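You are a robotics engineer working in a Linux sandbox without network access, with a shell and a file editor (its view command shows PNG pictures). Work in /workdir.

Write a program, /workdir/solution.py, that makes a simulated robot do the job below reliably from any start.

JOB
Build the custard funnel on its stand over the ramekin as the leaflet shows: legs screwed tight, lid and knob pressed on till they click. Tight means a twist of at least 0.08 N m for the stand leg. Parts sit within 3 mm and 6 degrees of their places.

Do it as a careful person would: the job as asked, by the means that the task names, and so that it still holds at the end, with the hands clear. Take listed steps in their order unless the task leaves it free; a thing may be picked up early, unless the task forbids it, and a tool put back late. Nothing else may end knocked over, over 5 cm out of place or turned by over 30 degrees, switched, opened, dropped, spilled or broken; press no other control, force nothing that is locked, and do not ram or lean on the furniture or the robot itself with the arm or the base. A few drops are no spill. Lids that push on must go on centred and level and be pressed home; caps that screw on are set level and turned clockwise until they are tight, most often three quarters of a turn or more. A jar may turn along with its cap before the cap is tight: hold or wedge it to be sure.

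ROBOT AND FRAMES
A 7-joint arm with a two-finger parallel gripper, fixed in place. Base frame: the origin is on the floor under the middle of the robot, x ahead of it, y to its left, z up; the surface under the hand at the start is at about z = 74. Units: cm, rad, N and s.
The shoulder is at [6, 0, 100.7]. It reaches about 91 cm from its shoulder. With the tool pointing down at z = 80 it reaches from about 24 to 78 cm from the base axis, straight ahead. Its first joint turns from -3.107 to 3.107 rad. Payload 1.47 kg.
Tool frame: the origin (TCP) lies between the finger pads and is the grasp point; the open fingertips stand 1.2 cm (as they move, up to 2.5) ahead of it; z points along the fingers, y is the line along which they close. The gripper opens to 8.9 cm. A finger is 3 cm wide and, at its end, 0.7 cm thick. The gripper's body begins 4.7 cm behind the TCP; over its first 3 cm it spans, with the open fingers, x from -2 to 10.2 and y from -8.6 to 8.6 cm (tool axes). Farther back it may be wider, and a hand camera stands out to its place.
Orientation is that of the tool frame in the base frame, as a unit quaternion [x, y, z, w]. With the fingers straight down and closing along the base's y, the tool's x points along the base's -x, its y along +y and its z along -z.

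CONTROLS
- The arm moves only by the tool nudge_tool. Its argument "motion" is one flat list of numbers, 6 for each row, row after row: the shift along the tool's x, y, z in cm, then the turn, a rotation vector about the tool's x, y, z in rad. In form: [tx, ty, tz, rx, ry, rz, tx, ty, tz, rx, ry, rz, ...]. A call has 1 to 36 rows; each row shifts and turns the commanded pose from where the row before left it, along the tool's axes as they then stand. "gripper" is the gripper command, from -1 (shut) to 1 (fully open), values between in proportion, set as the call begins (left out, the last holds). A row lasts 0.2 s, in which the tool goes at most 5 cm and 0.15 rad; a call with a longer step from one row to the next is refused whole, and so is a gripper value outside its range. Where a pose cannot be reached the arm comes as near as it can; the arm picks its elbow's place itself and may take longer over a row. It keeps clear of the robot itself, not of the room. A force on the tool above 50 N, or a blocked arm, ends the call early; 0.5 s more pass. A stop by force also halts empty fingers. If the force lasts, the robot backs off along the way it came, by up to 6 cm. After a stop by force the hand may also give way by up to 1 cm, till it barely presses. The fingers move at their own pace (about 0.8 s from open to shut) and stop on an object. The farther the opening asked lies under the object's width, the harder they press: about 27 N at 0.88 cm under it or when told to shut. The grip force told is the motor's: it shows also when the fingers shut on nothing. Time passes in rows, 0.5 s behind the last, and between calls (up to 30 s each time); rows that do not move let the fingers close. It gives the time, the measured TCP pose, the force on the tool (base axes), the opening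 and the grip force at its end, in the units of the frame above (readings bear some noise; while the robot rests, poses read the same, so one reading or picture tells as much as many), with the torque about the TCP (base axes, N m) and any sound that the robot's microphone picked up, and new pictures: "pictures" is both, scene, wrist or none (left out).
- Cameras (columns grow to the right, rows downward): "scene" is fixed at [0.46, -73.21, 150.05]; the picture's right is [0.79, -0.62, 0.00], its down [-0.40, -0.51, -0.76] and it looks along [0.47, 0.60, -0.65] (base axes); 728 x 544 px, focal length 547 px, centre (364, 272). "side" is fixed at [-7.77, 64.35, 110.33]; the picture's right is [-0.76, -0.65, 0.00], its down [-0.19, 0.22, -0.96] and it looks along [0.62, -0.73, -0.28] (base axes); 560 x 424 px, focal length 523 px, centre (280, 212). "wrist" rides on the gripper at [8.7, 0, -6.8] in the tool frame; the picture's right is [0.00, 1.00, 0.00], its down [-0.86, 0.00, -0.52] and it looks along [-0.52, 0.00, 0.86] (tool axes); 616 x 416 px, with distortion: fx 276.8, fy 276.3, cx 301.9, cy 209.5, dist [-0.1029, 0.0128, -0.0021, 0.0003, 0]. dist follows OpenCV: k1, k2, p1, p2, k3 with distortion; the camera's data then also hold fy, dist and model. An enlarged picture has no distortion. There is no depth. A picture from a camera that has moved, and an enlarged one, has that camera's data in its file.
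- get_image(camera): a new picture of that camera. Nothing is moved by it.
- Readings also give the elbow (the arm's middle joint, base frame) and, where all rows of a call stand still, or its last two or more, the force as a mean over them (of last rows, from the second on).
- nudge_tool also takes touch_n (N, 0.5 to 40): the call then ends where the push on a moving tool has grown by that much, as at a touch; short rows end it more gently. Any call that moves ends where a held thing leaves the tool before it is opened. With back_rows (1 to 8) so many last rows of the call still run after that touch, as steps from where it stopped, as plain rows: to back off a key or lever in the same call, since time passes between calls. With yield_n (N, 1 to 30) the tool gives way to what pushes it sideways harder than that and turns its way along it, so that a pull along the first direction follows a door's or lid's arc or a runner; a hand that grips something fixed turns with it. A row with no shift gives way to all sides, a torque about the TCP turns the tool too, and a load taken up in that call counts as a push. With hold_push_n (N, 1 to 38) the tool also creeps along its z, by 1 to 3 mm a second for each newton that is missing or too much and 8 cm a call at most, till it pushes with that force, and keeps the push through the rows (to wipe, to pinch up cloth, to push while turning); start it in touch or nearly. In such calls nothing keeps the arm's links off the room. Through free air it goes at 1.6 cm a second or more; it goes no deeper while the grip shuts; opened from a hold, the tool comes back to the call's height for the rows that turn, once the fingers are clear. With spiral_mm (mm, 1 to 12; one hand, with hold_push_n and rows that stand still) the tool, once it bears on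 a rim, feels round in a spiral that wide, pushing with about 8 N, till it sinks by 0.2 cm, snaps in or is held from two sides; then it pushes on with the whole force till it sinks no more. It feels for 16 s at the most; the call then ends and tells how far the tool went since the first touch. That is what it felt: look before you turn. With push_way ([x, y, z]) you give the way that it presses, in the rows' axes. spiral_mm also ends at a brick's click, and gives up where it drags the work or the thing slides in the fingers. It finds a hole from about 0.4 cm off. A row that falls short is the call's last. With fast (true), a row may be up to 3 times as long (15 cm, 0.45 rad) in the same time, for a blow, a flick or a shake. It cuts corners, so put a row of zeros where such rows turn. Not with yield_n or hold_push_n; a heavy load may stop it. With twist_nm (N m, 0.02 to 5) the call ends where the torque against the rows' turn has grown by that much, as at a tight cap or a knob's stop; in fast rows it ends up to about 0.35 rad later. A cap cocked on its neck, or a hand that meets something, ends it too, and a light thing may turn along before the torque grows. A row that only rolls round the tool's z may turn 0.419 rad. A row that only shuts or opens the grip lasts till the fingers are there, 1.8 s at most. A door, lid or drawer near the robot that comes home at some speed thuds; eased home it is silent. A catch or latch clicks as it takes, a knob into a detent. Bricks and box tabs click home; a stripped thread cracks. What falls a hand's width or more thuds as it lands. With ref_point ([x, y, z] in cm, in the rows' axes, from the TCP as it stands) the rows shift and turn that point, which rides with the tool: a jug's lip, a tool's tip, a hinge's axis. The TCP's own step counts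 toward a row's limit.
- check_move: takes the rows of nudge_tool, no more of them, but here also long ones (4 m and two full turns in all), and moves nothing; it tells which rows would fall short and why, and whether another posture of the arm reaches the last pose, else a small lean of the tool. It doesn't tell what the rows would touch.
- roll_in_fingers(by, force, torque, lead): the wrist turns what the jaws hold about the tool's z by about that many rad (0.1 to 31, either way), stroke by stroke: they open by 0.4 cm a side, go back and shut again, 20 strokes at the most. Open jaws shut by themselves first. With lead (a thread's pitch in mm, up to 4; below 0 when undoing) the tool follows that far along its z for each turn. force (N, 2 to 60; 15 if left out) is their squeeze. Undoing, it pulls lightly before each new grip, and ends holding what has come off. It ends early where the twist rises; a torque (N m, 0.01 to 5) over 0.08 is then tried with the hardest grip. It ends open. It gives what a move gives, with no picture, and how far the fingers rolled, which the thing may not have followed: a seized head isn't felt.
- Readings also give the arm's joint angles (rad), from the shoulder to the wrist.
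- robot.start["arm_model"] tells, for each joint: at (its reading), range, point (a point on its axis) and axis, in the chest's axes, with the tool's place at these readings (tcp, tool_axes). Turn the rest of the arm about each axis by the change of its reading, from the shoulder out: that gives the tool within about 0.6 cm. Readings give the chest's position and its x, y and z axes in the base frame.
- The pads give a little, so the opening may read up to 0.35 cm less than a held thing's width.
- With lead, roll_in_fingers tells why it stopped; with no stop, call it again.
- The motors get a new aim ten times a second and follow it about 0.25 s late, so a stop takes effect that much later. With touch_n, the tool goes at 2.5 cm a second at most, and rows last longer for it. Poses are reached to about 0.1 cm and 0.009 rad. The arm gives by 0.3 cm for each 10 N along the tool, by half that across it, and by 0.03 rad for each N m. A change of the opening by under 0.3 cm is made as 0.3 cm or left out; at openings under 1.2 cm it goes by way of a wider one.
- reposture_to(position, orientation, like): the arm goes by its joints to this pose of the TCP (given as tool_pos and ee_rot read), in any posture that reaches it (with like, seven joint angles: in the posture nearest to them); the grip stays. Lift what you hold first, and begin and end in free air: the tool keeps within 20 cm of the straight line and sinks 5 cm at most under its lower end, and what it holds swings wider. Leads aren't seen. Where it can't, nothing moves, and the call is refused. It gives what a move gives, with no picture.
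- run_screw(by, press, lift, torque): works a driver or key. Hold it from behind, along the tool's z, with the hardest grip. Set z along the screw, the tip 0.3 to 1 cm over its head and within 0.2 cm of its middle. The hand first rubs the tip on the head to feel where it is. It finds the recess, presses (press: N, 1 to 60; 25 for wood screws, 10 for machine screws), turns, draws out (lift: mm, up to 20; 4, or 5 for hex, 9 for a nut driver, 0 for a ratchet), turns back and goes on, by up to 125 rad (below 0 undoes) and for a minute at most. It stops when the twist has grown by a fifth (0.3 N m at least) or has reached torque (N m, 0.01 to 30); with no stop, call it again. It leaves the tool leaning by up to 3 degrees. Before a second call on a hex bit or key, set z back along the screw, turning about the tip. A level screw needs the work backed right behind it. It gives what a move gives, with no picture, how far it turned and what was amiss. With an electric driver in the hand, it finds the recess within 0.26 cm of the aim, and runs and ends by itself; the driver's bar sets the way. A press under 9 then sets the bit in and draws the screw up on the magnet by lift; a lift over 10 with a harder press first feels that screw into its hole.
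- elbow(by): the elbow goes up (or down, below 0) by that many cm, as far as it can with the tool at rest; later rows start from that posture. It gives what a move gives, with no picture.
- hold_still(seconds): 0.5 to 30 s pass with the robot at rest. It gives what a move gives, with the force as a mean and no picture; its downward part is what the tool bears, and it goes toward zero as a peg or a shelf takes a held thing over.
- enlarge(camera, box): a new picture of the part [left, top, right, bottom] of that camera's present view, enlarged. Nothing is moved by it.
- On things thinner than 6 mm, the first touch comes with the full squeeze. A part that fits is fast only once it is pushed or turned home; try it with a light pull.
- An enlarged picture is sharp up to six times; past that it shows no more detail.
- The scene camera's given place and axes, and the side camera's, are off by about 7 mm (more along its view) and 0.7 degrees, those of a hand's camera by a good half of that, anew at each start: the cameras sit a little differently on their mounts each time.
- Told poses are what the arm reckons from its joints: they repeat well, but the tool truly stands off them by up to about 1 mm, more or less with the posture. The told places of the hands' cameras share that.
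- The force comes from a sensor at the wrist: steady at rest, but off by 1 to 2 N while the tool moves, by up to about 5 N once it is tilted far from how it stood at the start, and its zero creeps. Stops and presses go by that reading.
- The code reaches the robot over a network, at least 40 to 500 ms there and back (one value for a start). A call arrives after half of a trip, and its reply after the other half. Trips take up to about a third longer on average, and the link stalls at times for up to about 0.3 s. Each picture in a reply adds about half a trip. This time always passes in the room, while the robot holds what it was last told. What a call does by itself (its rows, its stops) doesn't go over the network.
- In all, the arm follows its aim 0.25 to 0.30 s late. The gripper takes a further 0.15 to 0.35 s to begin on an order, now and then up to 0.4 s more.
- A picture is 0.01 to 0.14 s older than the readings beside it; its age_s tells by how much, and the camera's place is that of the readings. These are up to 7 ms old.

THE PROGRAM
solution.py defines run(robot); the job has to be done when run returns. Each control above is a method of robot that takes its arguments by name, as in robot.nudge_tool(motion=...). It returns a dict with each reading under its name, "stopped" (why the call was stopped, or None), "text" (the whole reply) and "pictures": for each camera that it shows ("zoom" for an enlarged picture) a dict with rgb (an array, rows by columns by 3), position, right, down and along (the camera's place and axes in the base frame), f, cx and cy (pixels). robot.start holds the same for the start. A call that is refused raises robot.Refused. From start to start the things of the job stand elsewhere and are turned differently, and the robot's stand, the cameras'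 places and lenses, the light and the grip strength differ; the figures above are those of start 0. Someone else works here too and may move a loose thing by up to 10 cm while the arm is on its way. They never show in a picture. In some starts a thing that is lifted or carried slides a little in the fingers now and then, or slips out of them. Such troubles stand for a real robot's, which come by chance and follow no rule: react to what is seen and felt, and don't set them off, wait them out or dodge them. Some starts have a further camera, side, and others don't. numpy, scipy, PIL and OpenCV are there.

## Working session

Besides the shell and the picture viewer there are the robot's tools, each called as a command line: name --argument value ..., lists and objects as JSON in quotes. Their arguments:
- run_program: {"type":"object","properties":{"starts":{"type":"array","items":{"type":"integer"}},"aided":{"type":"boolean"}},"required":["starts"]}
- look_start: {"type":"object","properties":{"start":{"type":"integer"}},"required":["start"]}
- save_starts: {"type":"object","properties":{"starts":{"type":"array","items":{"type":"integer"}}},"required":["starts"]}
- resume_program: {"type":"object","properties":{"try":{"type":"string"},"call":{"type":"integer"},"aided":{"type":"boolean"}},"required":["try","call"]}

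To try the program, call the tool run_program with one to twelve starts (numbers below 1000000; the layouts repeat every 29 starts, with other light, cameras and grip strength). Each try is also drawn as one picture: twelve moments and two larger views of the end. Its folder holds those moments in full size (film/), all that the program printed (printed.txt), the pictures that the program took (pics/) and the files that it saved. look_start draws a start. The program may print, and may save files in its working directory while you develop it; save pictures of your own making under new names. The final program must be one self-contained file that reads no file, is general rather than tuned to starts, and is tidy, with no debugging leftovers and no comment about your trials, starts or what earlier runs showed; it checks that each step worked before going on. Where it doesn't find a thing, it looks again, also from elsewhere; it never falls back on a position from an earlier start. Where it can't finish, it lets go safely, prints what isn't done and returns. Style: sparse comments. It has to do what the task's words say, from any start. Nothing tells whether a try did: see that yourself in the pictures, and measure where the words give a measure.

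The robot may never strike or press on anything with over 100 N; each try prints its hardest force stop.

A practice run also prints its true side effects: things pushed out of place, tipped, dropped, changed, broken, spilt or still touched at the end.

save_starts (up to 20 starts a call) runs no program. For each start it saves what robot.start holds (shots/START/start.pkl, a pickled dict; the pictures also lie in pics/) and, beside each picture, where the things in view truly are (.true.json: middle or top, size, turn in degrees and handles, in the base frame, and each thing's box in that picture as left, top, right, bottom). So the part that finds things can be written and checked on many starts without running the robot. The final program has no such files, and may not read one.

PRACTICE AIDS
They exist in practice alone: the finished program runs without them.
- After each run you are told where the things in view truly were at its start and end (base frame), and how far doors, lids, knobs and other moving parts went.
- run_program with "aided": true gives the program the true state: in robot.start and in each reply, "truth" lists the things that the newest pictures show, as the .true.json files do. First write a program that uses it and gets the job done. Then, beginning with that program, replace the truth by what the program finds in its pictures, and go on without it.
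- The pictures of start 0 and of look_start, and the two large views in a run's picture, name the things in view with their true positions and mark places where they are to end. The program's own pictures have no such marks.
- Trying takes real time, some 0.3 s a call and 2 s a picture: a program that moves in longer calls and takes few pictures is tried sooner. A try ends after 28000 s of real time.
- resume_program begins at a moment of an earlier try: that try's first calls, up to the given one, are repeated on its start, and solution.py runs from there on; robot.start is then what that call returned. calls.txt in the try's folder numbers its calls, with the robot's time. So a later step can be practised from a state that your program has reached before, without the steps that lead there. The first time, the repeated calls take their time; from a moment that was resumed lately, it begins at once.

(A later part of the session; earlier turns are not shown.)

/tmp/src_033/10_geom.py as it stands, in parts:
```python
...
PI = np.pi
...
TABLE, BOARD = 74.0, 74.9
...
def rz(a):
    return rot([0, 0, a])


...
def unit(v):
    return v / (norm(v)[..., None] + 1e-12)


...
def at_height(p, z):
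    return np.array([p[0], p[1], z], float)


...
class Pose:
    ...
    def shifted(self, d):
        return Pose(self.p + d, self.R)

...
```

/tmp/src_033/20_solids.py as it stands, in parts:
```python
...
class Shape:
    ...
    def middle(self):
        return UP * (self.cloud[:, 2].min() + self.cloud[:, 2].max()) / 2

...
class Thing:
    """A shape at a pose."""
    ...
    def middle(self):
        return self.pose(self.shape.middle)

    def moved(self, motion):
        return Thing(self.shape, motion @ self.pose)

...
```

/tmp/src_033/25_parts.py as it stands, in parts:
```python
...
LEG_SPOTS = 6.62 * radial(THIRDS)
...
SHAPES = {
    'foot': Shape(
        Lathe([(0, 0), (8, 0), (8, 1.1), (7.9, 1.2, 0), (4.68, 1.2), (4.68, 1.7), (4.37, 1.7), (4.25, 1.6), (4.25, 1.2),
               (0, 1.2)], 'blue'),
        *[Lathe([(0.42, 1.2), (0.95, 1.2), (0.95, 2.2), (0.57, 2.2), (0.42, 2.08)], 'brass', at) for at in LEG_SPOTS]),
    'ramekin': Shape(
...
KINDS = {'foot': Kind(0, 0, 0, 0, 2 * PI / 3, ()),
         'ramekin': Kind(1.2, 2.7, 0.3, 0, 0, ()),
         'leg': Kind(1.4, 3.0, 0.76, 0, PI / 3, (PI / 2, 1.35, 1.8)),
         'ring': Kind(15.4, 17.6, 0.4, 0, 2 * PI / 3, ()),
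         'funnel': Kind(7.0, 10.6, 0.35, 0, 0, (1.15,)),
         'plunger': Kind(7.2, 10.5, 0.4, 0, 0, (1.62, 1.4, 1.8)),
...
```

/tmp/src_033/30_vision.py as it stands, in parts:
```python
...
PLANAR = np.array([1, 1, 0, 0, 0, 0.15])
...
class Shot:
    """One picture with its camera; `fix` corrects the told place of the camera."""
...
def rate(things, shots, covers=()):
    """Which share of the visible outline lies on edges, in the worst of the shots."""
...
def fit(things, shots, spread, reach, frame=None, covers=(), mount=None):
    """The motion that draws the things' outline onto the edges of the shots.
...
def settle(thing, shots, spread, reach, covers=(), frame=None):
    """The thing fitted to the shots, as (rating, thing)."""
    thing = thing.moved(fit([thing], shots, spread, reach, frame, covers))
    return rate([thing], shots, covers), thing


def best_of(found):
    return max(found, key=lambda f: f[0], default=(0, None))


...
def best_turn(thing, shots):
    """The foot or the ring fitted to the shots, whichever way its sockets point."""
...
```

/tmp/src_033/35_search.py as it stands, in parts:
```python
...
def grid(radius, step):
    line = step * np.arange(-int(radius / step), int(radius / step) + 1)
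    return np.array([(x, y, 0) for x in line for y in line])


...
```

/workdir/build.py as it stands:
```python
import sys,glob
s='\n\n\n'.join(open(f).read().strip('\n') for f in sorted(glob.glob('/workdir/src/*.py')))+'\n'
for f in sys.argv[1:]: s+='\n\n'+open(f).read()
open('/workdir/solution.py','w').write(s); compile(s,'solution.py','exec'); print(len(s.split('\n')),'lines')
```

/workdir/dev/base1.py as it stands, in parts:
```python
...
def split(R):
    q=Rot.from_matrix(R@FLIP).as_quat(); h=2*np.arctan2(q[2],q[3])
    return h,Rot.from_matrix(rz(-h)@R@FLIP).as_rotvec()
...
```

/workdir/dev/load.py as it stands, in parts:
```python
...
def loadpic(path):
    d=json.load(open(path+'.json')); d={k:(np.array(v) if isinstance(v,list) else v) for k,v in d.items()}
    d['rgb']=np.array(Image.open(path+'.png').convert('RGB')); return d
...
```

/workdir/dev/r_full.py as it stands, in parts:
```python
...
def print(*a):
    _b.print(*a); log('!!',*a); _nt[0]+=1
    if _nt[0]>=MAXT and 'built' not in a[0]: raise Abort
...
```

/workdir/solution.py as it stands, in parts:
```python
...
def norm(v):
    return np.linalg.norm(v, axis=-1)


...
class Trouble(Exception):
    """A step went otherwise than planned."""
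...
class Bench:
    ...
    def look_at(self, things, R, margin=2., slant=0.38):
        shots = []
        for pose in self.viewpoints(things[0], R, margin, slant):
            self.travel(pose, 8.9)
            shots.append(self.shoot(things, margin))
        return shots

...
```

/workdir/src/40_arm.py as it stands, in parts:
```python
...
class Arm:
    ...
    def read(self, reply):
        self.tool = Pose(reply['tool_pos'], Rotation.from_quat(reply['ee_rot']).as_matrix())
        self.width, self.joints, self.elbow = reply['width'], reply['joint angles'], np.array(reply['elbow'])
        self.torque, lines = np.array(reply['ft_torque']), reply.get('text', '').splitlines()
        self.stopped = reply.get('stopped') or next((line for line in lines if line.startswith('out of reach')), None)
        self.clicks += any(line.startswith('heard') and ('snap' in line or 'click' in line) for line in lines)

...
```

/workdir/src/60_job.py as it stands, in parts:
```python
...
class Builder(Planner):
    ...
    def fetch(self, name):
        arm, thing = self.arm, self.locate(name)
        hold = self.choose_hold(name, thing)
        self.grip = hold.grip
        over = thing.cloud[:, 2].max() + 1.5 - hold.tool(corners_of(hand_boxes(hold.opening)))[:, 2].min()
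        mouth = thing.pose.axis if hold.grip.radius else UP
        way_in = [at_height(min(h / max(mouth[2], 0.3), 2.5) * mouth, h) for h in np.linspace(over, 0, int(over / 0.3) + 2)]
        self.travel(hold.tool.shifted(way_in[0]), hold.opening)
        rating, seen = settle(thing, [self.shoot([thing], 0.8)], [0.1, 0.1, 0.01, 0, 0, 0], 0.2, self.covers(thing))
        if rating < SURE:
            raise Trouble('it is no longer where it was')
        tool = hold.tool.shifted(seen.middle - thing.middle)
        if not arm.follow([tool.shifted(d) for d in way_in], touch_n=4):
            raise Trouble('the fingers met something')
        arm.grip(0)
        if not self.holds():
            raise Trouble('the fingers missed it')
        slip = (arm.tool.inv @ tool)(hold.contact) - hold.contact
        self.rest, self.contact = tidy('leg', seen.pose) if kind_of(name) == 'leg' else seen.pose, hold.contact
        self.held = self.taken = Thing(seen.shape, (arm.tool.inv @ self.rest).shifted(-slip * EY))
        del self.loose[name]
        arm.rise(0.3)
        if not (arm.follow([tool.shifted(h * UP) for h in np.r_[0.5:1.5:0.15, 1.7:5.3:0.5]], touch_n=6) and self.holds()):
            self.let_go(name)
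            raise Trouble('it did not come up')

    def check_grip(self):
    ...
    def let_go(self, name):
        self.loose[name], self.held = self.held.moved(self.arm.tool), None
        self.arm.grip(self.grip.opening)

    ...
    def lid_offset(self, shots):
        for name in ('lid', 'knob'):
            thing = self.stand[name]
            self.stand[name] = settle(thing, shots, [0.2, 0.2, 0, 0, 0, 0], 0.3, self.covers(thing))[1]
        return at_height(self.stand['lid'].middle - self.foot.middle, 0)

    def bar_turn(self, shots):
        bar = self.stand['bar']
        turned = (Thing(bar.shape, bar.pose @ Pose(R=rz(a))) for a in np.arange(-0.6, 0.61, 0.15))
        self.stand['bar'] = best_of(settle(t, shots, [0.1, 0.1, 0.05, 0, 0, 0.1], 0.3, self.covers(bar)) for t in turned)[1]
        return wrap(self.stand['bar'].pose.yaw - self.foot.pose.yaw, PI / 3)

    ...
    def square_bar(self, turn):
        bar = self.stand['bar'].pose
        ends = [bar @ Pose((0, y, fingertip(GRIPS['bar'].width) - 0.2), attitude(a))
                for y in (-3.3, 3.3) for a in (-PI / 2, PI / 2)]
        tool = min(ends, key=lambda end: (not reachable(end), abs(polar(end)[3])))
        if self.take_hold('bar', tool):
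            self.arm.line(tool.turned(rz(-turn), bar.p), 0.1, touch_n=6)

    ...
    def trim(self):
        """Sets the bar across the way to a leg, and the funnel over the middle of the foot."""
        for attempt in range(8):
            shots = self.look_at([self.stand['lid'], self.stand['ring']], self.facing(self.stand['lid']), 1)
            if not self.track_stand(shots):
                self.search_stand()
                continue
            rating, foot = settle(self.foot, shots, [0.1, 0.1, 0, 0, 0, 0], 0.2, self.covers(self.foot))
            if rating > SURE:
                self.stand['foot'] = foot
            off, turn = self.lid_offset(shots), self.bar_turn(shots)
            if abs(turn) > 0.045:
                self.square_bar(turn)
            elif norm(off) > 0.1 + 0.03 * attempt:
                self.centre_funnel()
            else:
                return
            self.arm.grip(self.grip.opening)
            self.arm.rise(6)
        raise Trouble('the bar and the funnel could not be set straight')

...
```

```bash
cd /workdir && sed -n 340,460p runs/040_start408/calls.txt | awk '{printf "%s:%s ", $1, substr($4,1,3)} END {print ""}'; ls runs/040_start408/pics | grep png | tail -50 | tr '\n' ' '; echo; cat dev/t_off.py; cat dev/load.py; cat runs/040_start408/pics/508_zoom.json; for r in runs/040_*; do echo $r $(wc -l < $r/calls.txt); done
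```

```text
340:nud 341:enl 342:enl 343:nud 344:enl 345:enl 346:nud 347:nud 348:nud 349:nud 350:nud 351:enl 352:nud 353:enl 354:nud 355:enl 356:nud 357:enl 358:nud 359:enl 360:nud 361:nud 362:nud 363:nud 364:nud 365:enl 366:enl 367:nud 368:enl 369:enl 370:nud 371:nud 372:nud 373:nud 374:nud 375:nud 376:enl 377:nud 378:enl 379:nud 380:enl 381:nud 382:enl 383:nud 384:enl 385:nud 386:nud 387:nud 388:nud 389:nud 390:enl 391:enl 392:nud 393:enl 394:enl 395:nud 396:nud 397:nud 398:nud 399:nud 400:enl 401:nud 402:enl 403:nud 404:enl 405:nud 406:enl 407:nud 408:enl 409:nud 410:nud 411:nud 412:nud 413:nud 414:enl 415:enl 416:nud 417:enl 418:enl 419:nud 420:nud 421:nud 422:nud 423:nud 424:nud 425:enl 426:nud 427:enl 428:nud 429:enl 430:nud 431:enl 432:nud 433:nud 434:nud 435:enl 436:nud 437:enl 438:nud 439:enl 440:nud 441:enl 442:nud 443:nud 444:nud 445:enl 446:nud 447:enl 448:nud 449:nud 450:nud 451:nud 452:nud 453:nud 454:nud 455:enl 456:nud 457:enl 458:nud 
364_zoom.png 365_zoom.png 373_zoom.png 375_zoom.png 377_zoom.png 379_zoom.png 381_zoom.png 387_zoom.png 388_zoom.png 390_zoom.png 391_zoom.png 398_zoom.png 400_zoom.png 402_zoom.png 404_zoom.png 406_zoom.png 412_zoom.png 413_zoom.png 416_zoom.png 417_zoom.png 424_zoom.png 426_zoom.png 428_zoom.png 430_zoom.png 432_zoom.png 439_zoom.png 440_zoom.png 442_zoom.png 443_zoom.png 449_zoom.png 451_zoom.png 453_zoom.png 455_zoom.png 457_zoom.png 463_zoom.png 464_zoom.png 467_zoom.png 468_zoom.png 475_zoom.png 477_zoom.png 479_zoom.png 481_zoom.png 485_zoom.png 487_zoom.png 489_zoom.png 491_zoom.png 495_zoom.png 497_zoom.png 506_zoom.png 508_zoom.png 
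exec(open('dev/load.py').read())
for run in sys.argv[1:]:
    R=pickle.load(open(f'runs/{run}/log.pkl','rb')); T={}; last=None; print(run)
    for i,r in enumerate(R):
        for t in r['truth'] or []: T[NAMES.get(t['name'],t['name'])]=t
        if (r['tag'].startswith(('inspect','trim','centre')) and (i+1==len(R) or R[i+1]['tag']!=r['tag'] or r['tag'].startswith('centre'))) and 'leg' not in r['tag'] and 'ramekin' not in r['tag']:
            f=np.array(T['foot']['centre'][:2]); o=[]
            for k in ('ring','funnel','plunger','spring','collar','lid','bar','knob'):
                if k in T:
                    d=(tpose(T[k]).p[:2] if k=='ring' else np.array(T[k]['centre'][:2]))-f
                    if norm(d)<1.5: o.append('%s %+.2f %+.2f'%(k[:3],*d)+('' if k!='ring' else ' t%.1f'%T[k]['tilt']))
            print('  %-16s'%r['tag'],' | '.join(o))
print(T['foot'])
import sys, glob, json, pickle, os
for _f in sorted(glob.glob('/workdir/src/*.py')):
    exec(compile(open(_f).read(),_f,'exec'))
np.set_printoptions(precision=3,suppress=True,linewidth=200)
from PIL import Image
def loadpic(path):
    d=json.load(open(path+'.json')); d={k:(np.array(v) if isinstance(v,list) else v) for k,v in d.items()}
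    d['rgb']=np.array(Image.open(path+'.png').convert('RGB')); return d
def montage(ims,cols,out='/workdir/pics/m.png',scale=1):
    ims=[cv2.resize(i,None,fx=scale,fy=scale,interpolation=cv2.INTER_AREA) if scale!=1 else i for i in ims]
    h=max(i.shape[0] for i in ims); w=max(i.shape[1] for i in ims); rows=(len(ims)+cols-1)//cols
    W=np.zeros((h*rows,w*cols,3),np.uint8)
    for k,i in enumerate(ims): W[k//cols*h:k//cols*h+i.shape[0],k%cols*w:k%cols*w+i.shape[1]]=i
    Image.fromarray(W).save(out)
def draw(shot,things,im=None,col=(0,255,0),covers=(),k=1):
    im=cv2.resize(shot.rgb,None,fx=k,fy=k,interpolation=cv2.INTER_CUBIC) if im is None else im
    if not isinstance(things,list): things=[things]
    for t in things:
        P,T,_=shot.outline([t],covers)
        for u,v in (shot.project(P)+0.5)*k-0.5: cv2.circle(im,(int(round(u*4)),int(round(v*4))),2,col,-1,cv2.LINE_AA,2)
    return im
NAMES={'stand foot':'foot','orange ramekin':'ramekin','stand ring':'ring','steel funnel':'funnel','plunger':'plunger','strainer disc':'strainer','coil spring':'spring','spring collar':'collar','finger bar':'bar','stand leg':'leg','funnel lid':'lid','plunger knob':'knob'}
def tpose(t):
    n=NAMES[t['name']]; y=np.radians(t['yaw']); p=np.array([*t['centre'][:2],t['foot_top_z'][0]])
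    if n in('foot','ring'): y+=PI/2
    if n=='ring': p=p-0.93*radial(y)
    return Pose(p,rz(y))
def shot_truth(s):
    T={}
    for f in glob.glob(f'/workdir/shots/{s}/pics/*.true.json'):
        d=json.load(open(f)); d=d if isinstance(d,list) else d.get('things',d)
        for t in d:
            if not any(np.allclose(u['centre'],t['centre']) for u in T.get(t['name'],[])): T.setdefault(t['name'],[]).append(t)
    return T
def loadrun(d):
    d='/workdir/runs/'+d; R=pickle.load(open(d+'/log.pkl','rb'))
    fs=[f[:-4] for f in sorted(glob.glob(d+'/pics/*.png'),key=lambda f:int(os.path.basename(f).split('_')[0])) if not os.path.basename(f).startswith('000_')]
    fs=fs[len(fs)-len(R):]
    for r,f in zip(R,fs): r['file']=f; r['tool']=Pose(r['p'],Rotation.from_quat(r['q']).as_matrix())
    return R
def recshot(r,fix=Pose()):
    if 'pic' not in r: r['pic']=loadpic(r['file'])
    f=Thing(Shape(*[box(*b) for b in hand_boxes(r['w'])[:9]+0.06*np.array([-1,1]*3)]),r['tool'])
    return Shot(r['pic'],fix,[f]) if r['cam']=='wrist' else Shot(r['pic'])
{"position": [58.88, -9.22, 109.19], "right": [-0.0539, -0.9986, -0.0009], "down": [-0.8532, 0.0456, 0.5196], "along": [-0.5187, 0.0288, -0.8544], "f": 450.9, "cx": 486.0, "cy": 398.9, "age_s": 0.11}runs/040_start400 449
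runs/040_start401 507
runs/040_start402 453
runs/040_start403 462
runs/040_start404 440
runs/040_start405 457
runs/040_start406 478
runs/040_start407 447
runs/040_start408 458
runs/040_start409 476
runs/040_start410 451
runs/040_start411 476
```

View /workdir/runs/040_start408/pics/508_zoom.png

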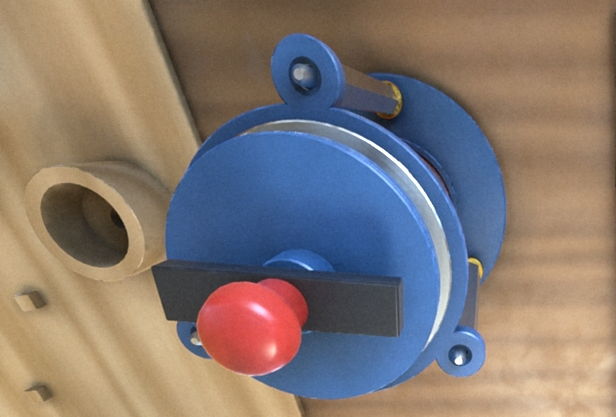

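```bash
cd /workdir && sed -n 789,868p solution.py; sed -n 998,1012p solution.py; sed -n 1060,1083p solution.py; head -30 runs/040_start408/calls.txt | awk '{printf "%s:%s ", $1, substr($4,1,3)} END {print ""}'; ls runs/040_start408/pics | grep png | head -20 | tr '\n' ' '; cat dev/hook.py; cat dev/resume.py
```

```text
class Arm:
    def __init__(self, robot):
        self.robot, self.fix, self.clicks = robot, Pose(), 0
        self.read(robot.start)
        self.lens = Shot(robot.get_image(camera='wrist')['pictures']['wrist'])
        self.mount = self.tool.inv @ self.lens.told

    def read(self, reply):
        self.tool = Pose(reply['tool_pos'], Rotation.from_quat(reply['ee_rot']).as_matrix())
        self.width, self.joints, self.elbow = reply['width'], reply['joint angles'], np.array(reply['elbow'])
        self.torque, lines = np.array(reply['ft_torque']), reply.get('text', '').splitlines()
        self.stopped = reply.get('stopped') or next((line for line in lines if line.startswith('out of reach')), None)
        self.clicks += any(line.startswith('heard') and ('snap' in line or 'click' in line) for line in lines)

    def rows(self, rows, **options):
        """True if nothing stopped them."""
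        self.read(self.robot.nudge_tool(motion=np.ravel(rows).astype(float).tolist(), **options))
        return not self.stopped

    def follow(self, poses, width=None, **options):
        if width is not None:
            options['gripper'] = float(np.clip(width / 4.45 - 1, -1, 1))
        while poses:
            path = [self.tool]
            while poses and len(path) <= 36:
                a, b = path[-1], poses[0]
                if norm(b.p - a.p) > 4.9 or norm(rotvec(a.R.T @ b.R)) > 0.148:
                    poses = straight(a, b) + poses[1:]
                path, poses = path + poses[:1], poses[1:]
            if not self.rows([np.r_[a.inv(b.p), rotvec(a.R.T @ b.R)] for a, b in zip(path, path[1:])], **options):
                return False
        return True

    def line(self, pose, stride=4.0, **options):
        return self.follow(straight(self.tool, pose, stride), **options)

    def rise(self, by, **options):
        return self.line(within_reach(self.tool.shifted(by * UP)), **options)

    def grip(self, width):
        self.follow([self.tool], width)

    def spin(self, by):
        n = int(abs(by) / 0.4) + 1
        return self.rows([[0, 0, 0, 0, 0, by / n]] * n)

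    def swing_between(self, start, goal):
        """The way round the shoulder, which keeps the wrist off its stops."""
        a, b = polar(start), polar(goal)
        a[3] = wrap(a[3] + self.joints[6]) - self.joints[6]
        return steps_along(lambda s: from_polar(a + s * (b - a)))

    def lift_elbow(self):
        if abs(np.cross(unit(at_height(wrist_of(self.tool), 0)), self.elbow - SHOULDER)[2]) > 9:
            self.read(self.robot.elbow(by=25))

    def reposture(self, pose):
        """Goes to an upright pose in the plain posture; False if the arm cannot."""
        try:
            self.read(self.robot.reposture_to(position=pose.p.tolist(),
                                              orientation=Rotation.from_matrix(pose.R).as_quat().tolist(),
                                              like=[float(azimuth(pose.p)), -0.1, 0, 1.8, 0, 1.4, 0]))
        except self.robot.Refused:
            return False
        return True

    def unwind(self, height):
        """Takes up the plain posture, high over the table, if the upper arm or the wrist is twisted."""
        self.lift_elbow()
        if abs(self.joints[2]) > 0.9 or abs(self.joints[4]) > 1.4:
            self.rise(max(0, height - self.tool.p[2]))
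            a = azimuth(self.tool.p)
            upright, stretched = (Pose(at_height(SHOULDER + radius * radial(a), height), attitude(a, lean))
                                  for radius, lean in ((42, 0), (55, 1.3)))
            for _ in range(4):
                if self.reposture(upright) or abs(self.joints[4]) < 1.4:
                    return
                # A flipped wrist comes round as the hand stretches out.
                self.line(Pose(stretched.p, swing(self.tool.axis, stretched.axis) @ self.tool.R))
                self.lift_elbow()

    # ---- the first look round

    def spot_foot(self):
        arm = self.arm
        arm.rise(max(0, 109 - arm.tool.p[2]))
        arm.unwind(111)
        for look in (lambda: [Shot(self.robot.get_image(camera='scene')['pictures']['scene'])],
                     lambda: self.sweep(azimuth(arm.tool.p), (-0.3, 0.3)),
                     lambda: self.sweep(azimuth(arm.tool.p) / 2, (-0.5, 0, 0.5), 42)):
            for score, foot in self.candidates('foot', look(), SHOULDER, 70)[:1]:
                if score > 0.48:
                    return foot
        raise Trouble('the foot is not to be seen')

    def survey(self):
        for _ in range(4):
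            try:
                self.stand['foot'], self.arm.fix = self.spot_foot(), Pose()
                shots = self.sweep(azimuth(self.foot.middle))
                for score, foot in self.candidates('foot', shots, self.foot.middle, 12)[:1]:
                    self.stand['foot'] = foot.moved(fit([foot], shots, PLANAR, 0.7))
                self.find_leaflet(shots)
                self.calibrate()
                break
            except Trouble as trouble:
                print(f'first look: {trouble}')
        else:
            raise Trouble('the bench could not be made out')
        for shot in shots:
            shot.camera = shot.told @ self.arm.fix
        self.find_trays(shots)
        for name in ('lid', 'ramekin', 'strainer', 'knob', 'spring'):
            centre, radius = (self.loose['bar'], 26) if name == 'spring' and 'bar' in self.loose else (self.foot, 55)
            for score, thing in self.candidates(name, shots, centre.middle, radius, fallen=True)[:1]:
                self.loose[name] = thing


# ---------------------------------------------------------------- finding things exactly
1:get 2:nud 3:get 4:nud 5:get 6:nud 7:get 8:nud 9:get 10:nud 11:get 12:nud 13:enl 14:nud 15:enl 16:nud 17:enl 18:nud 19:enl 20:nud 21:enl 22:nud 23:enl 24:nud 25:enl 26:nud 27:enl 28:nud 29:enl 30:nud 
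000_scene.png 000_side.png 000_wrist.png 001_wrist.png 003_scene.png 006_wrist.png 008_wrist.png 011_wrist.png 013_wrist.png 016_zoom.png 018_zoom.png 021_zoom.png 023_zoom.png 026_zoom.png 028_zoom.png 031_zoom.png 033_zoom.png 036_zoom.png 045_zoom.png 046_zoom.png # ---- dev harness
import pickle as _pk, builtins as _b, time as _time, traceback as _tb
np.set_printoptions(precision=2,suppress=True,linewidth=220)
_out=open('out.txt','w')
def log(*a): _b.print(*a,file=_out,flush=True)
class Spy:
    def __init__(s,robot,n=0):
        s.r=robot; s.start=robot.start; s.Refused=robot.Refused; s.n=n; s.rec=[]; s.last=robot.start; s.tag=''; s.T={}; s.see(robot.start)
    def see(s,d):
        new={}
        for t in d.get('truth') or []: new.setdefault(t['name'],[]).append(t)
        s.T.update(new)
    def __getattr__(s,name):
        def call(**k):
            d=getattr(s.r,name)(**k); s.n+=1; s.see(d)
            if 'tool_pos' in d: s.last=d
            for cam,p in (d.get('pictures') or {}).items():
                p['id']=f'{s.n:03d}_{cam}'
                s.rec.append(dict(id=p['id'],tag=s.tag,p=s.last['tool_pos'],q=s.last['ee_rot'],w=s.last['width'],truth=d.get('truth'),cam=k.get('camera')))
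            if name not in('get_image','enlarge'):
                extra=[l for l in d['text'].split('\n') if l.split(':')[0] not in ('clock','tool_pos','ee_rot','wrist_force','ft_torque','width','grasp_force','joint angles','elbow','chest position','chest axes',"joints allow a turn about the tool's z of")]
                o={a:b for a,b in k.items() if a!='motion'}
                log(f"  #{s.n} t{d.get('clock')} n{len(k.get('motion',[]))//6}",o or '',np.array(d.get('tool_pos',0)),'F',np.array(d.get('wrist_force',0)),'Mz',d.get('ft_torque',[0]*3)[2],'w',d.get('width'),'j',np.array(d.get('joint angles',[0]*7))[[2,4,5,6]],extra or '')
            return d
        return call
    def save(s): _pk.dump(s.rec,open('log.pkl','wb'))
import sys,pickle,subprocess
run,name=sys.argv[1],sys.argv[2]
d=pickle.load(open(f'/workdir/runs/{run}/states.pkl','rb'))[name]
calls=[l for l in open(f'/workdir/runs/{run}/calls.txt')]
open('/tmp/res.py','w').write('RESUME=%r\n'%d+('ONLY=%r\n'%sys.argv[3].split(',') if len(sys.argv)>3 else ''))
subprocess.run(['python3','build.py','dev/hook.py','dev/r_full.py','/tmp/res.py'])
print('my n',d['n'],'lines',len(calls))
```

```bash
cd /workdir && cat > dev/t_end.py <<'EOF'
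exec(open('dev/load.py').read())
from multiprocessing import Pool
def job(run):
    fs=sorted(glob.glob(f'runs/{run}/pics/*.png'),key=lambda f:int(os.path.basename(f).split('_')[0]))
    zs=[f[:-4] for f in fs if 'zoom' in f]
    shots=[Shot(loadpic(f)) for f in zs[:6]]
    # the foot: where the view rays meet
    A=np.zeros((3,3)); b=np.zeros(3)
    for s in shots:
        d=unit(s.told.R@np.r_[(s.size/2-s.centre)/s.f,1]); M=np.eye(3)-np.outer(d,d); A+=M; b+=M@s.told.p
    c=np.linalg.solve(A,b)
    foot=Thing(SHAPES['foot'],Pose(at_height(c,TABLE))); FIX=Pose()
    foot=settle(foot,shots,2*PLANAR,1.5)[1]
    for reach in (0.9,0.3,0.15):
        m,fix=fit([foot],shots,2*PLANAR,reach,mount=[0.5]*3+[0.01]*3)
        foot,FIX=foot.moved(m),FIX@fix
        for s in shots: s.camera=s.told@FIX
        if reach>0.5: foot=best_turn(foot,shots[::2])
    out=[f'{run} foot0 {foot.middle[:2]} r {rate([foot],shots):.2f}']
    sh=[Shot(loadpic(f),FIX) for f in zs[-2:]]
    A=np.zeros((3,3)); b=np.zeros(3)
    for s in sh:
        d=unit(s.told.R@np.r_[(s.size/2-s.centre)/s.f,1]); M=np.eye(3)-np.outer(d,d); A+=M; b+=M@s.told.p
    c=np.linalg.solve(A,b)
    lid=Thing(SHAPES['lid'],Pose(at_height(c,TABLE+17.5)))
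    lid=max((settle(Thing(lid.shape,lid.pose.shifted(d)),sh,PLANAR,0.6) for d in grid(3,1.0)@np.eye(2,3)) if grid(3,1.0).shape[1]==2 else (settle(Thing(lid.shape,lid.pose.shifted(d)),sh,PLANAR,0.6) for d in grid(3,1.0)),key=lambda f:f[0])[1]
    T={k:Thing(SHAPES[k],Pose(at_height(lid.middle,TABLE+KINDS[k].seat),foot.pose.R)) for k in ('foot','ramekin','ring','funnel','lid','bar','knob')}
    T['ring']=best_turn(T['ring'],sh)
    T['foot']=Thing(SHAPES['foot'],Pose(at_height(T['ring'].pose.p,TABLE),T['ring'].pose.R))
    for i,p in enumerate(LEG_SPOTS): T[f'leg {i}']=Thing(SHAPES['leg'],Pose(at_height(T['foot'].pose(p),TABLE+1.4)))
    cov=lambda k:[t for n,t in T.items() if n!=k]
    T['bar']=best_of(settle(Thing(T['bar'].shape,T['bar'].pose@Pose(R=rz(a))),sh,[0.1,0.1,0.05,0,0,0.1],0.3,cov('bar')) for a in np.arange(0,PI,0.15))[1]
    R={}
    for k in ('foot','ring','lid','knob','bar'):
        R[k],T[k]=settle(T[k],sh,[0.2,0.2,0,0,0,0.05*(k in('ring','bar'))],0.2,cov(k))
    f=T['foot'].pose.p[:2]
    out.append(f'   foot {f} r{R["foot"]:.2f} | '+' | '.join(f'{k} {T[k].pose.p[:2]-f} r{R[k]:.2f}' for k in ('ring','lid','bar','knob')))
    return '\n'.join(out)
if __name__=='__main__':
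    with Pool(4) as p:
        for o in p.imap(job,sys.argv[1:]): print(o,flush=True)
EOF
nproc; OMP_NUM_THREADS=1 python3 dev/t_end.py $(ls runs | grep ^040_) 2>&1 | tail -40
```

```text
2
040_start400 foot0 [42.116 30.085] r 0.66
   foot [42.01  29.993] r0.70 | ring [0.055 0.034] r0.57 | lid [0.035 0.031] r0.56 | bar [0.053 0.049] r0.64 | knob [0.028 0.139] r0.50
040_start401 foot0 [47.984 26.564] r 0.65
   foot [47.957 26.534] r0.63 | ring [ 0.025 -0.024] r0.55 | lid [-0.031  0.01 ] r0.60 | bar [-0.06   0.022] r0.67 | knob [-0.095 -0.018] r0.57
040_start402 foot0 [ 34.208 -14.796] r 0.66
   foot [ 33.952 -14.641] r0.71 | ring [0.069 0.023] r0.56 | lid [ 0.004 -0.004] r0.58 | bar [-0.006 -0.031] r0.59 | knob [-0.046 -0.081] r0.52
040_start403 foot0 [ 46.013 -18.855] r 0.63
   foot [ 45.925 -18.899] r0.61 | ring [0.105 0.022] r0.55 | lid [-0.004 -0.033] r0.55 | bar [ 0.008 -0.033] r0.57 | knob [-0.011  0.018] r0.48
040_start404 foot0 [48.212 34.568] r 0.62
   foot [48.168 34.488] r0.62 | ring [0.038 0.033] r0.56 | lid [0.003 0.02 ] r0.57 | bar [-0.06 -0.01] r0.53 | knob [-0.038  0.001] r0.56
040_start405 foot0 [ 43.587 -16.087] r 0.64
   foot [ 43.643 -16.121] r0.66 | ring [ 0.018 -0.011] r0.56 | lid [-0.039  0.055] r0.57 | bar [-0.028  0.098] r0.57 | knob [-0.057  0.178] r0.45
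040_start406 foot0 [ 47.718 -10.535] r 0.62
   foot [ 47.555 -10.508] r0.64 | ring [ 0.029 -0.023] r0.53 | lid [ 0.03  -0.014] r0.58 | bar [ 0.012 -0.027] r0.60 | knob [-0.002  0.013] r0.55
040_start407 foot0 [37.42 38.53] r 0.63
   foot [37.415 38.54 ] r0.65 | ring [-0.064 -0.05 ] r0.56 | lid [ 0.013 -0.013] r0.50 | bar [0.014 0.026] r0.62 | knob [ 0.079 -0.023] r0.51
040_start408 foot0 [54.023 -2.552] r 0.64
   foot [54.039 -2.549] r0.59 | ring [-0.     0.016] r0.58 | lid [0.129 0.028] r0.51 | bar [ 0.265 -0.013] r0.61 | knob [ 0.249 -0.023] r0.50
040_start409 foot0 [39.653 -4.363] r 0.65
   foot [39.512 -4.255] r0.65 | ring [0.011 0.064] r0.56 | lid [ 0.019 -0.078] r0.62 | bar [ 0.054 -0.072] r0.63 | knob [0.068 0.006] r0.57
040_start410 foot0 [ 34.428 -18.586] r 0.66
   foot [ 34.374 -18.59 ] r0.69 | ring [0.012 0.005] r0.58 | lid [0.094 0.049] r0.60 | bar [-0.043  0.124] r0.56 | knob [0.024 0.093] r0.53
040_start411 foot0 [39.317 -4.168] r 0.59
   foot [39.196 -4.061] r0.59 | ring [0.069 0.019] r0.54 | lid [ 0.031 -0.016] r0.61 | bar [-0.009  0.008] r0.59 | knob [-0.033 -0.071] r0.53
```

```bash
cd /workdir && cp solution.py solution_040.bak && rm -rf /tmp/src_040 && cp -r src /tmp/src_040 && python3 - <<'EOF'
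p='src/60_job.py'; s=open(p).read()
def rep(a,b):
    global s
    assert s.count(a)==1,a
    s=s.replace(a,b)
rep("""            self.let_go(name)
            raise Trouble('it did not come up')
""","""            why = arm.stopped or 'it slipped out of the fingers'
            self.let_go(name)
            raise Trouble(f'it did not come up: {why}')
""")
rep("""            off, turn = self.lid_offset(shots), self.bar_turn(shots)
            if abs(turn) > 0.045:
                self.square_bar(turn)
            elif norm(off) > 0.1 + 0.03 * attempt:
""","""            off, turn = self.lid_offset(shots), self.bar_turn(shots)
            top = max(norm((self.stand[name].middle - self.foot.middle)[:2]) for name in ('bar', 'knob'))
            if abs(turn) > 0.045:
                self.square_bar(turn)
            elif norm(off) > 0.09 + 0.015 * attempt or top > 0.17 + 0.015 * attempt:
""")
rep("""        for attempt in range(8):
            shots = self.look_at([self.stand['lid']""","""        for attempt in range(9):
            shots = self.look_at([self.stand['lid']""")
open(p,'w').write(s)
EOF
python3 build.py && diff solution_040.bak solution.py
```

```text
1727 lines
1405a1406
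>             why = arm.stopped or 'it slipped out of the fingers'
1407c1408
<             raise Trouble('it did not come up')
---
>             raise Trouble(f'it did not come up: {why}')
1687c1688
<         for attempt in range(8):
---
>         for attempt in range(9):
1695a1697
>             top = max(norm((self.stand[name].middle - self.foot.middle)[:2]) for name in ('bar', 'knob'))
1698c1700
<             elif norm(off) > 0.1 + 0.03 * attempt:
---
>             elif norm(off) > 0.09 + 0.015 * attempt or top > 0.17 + 0.015 * attempt:
```

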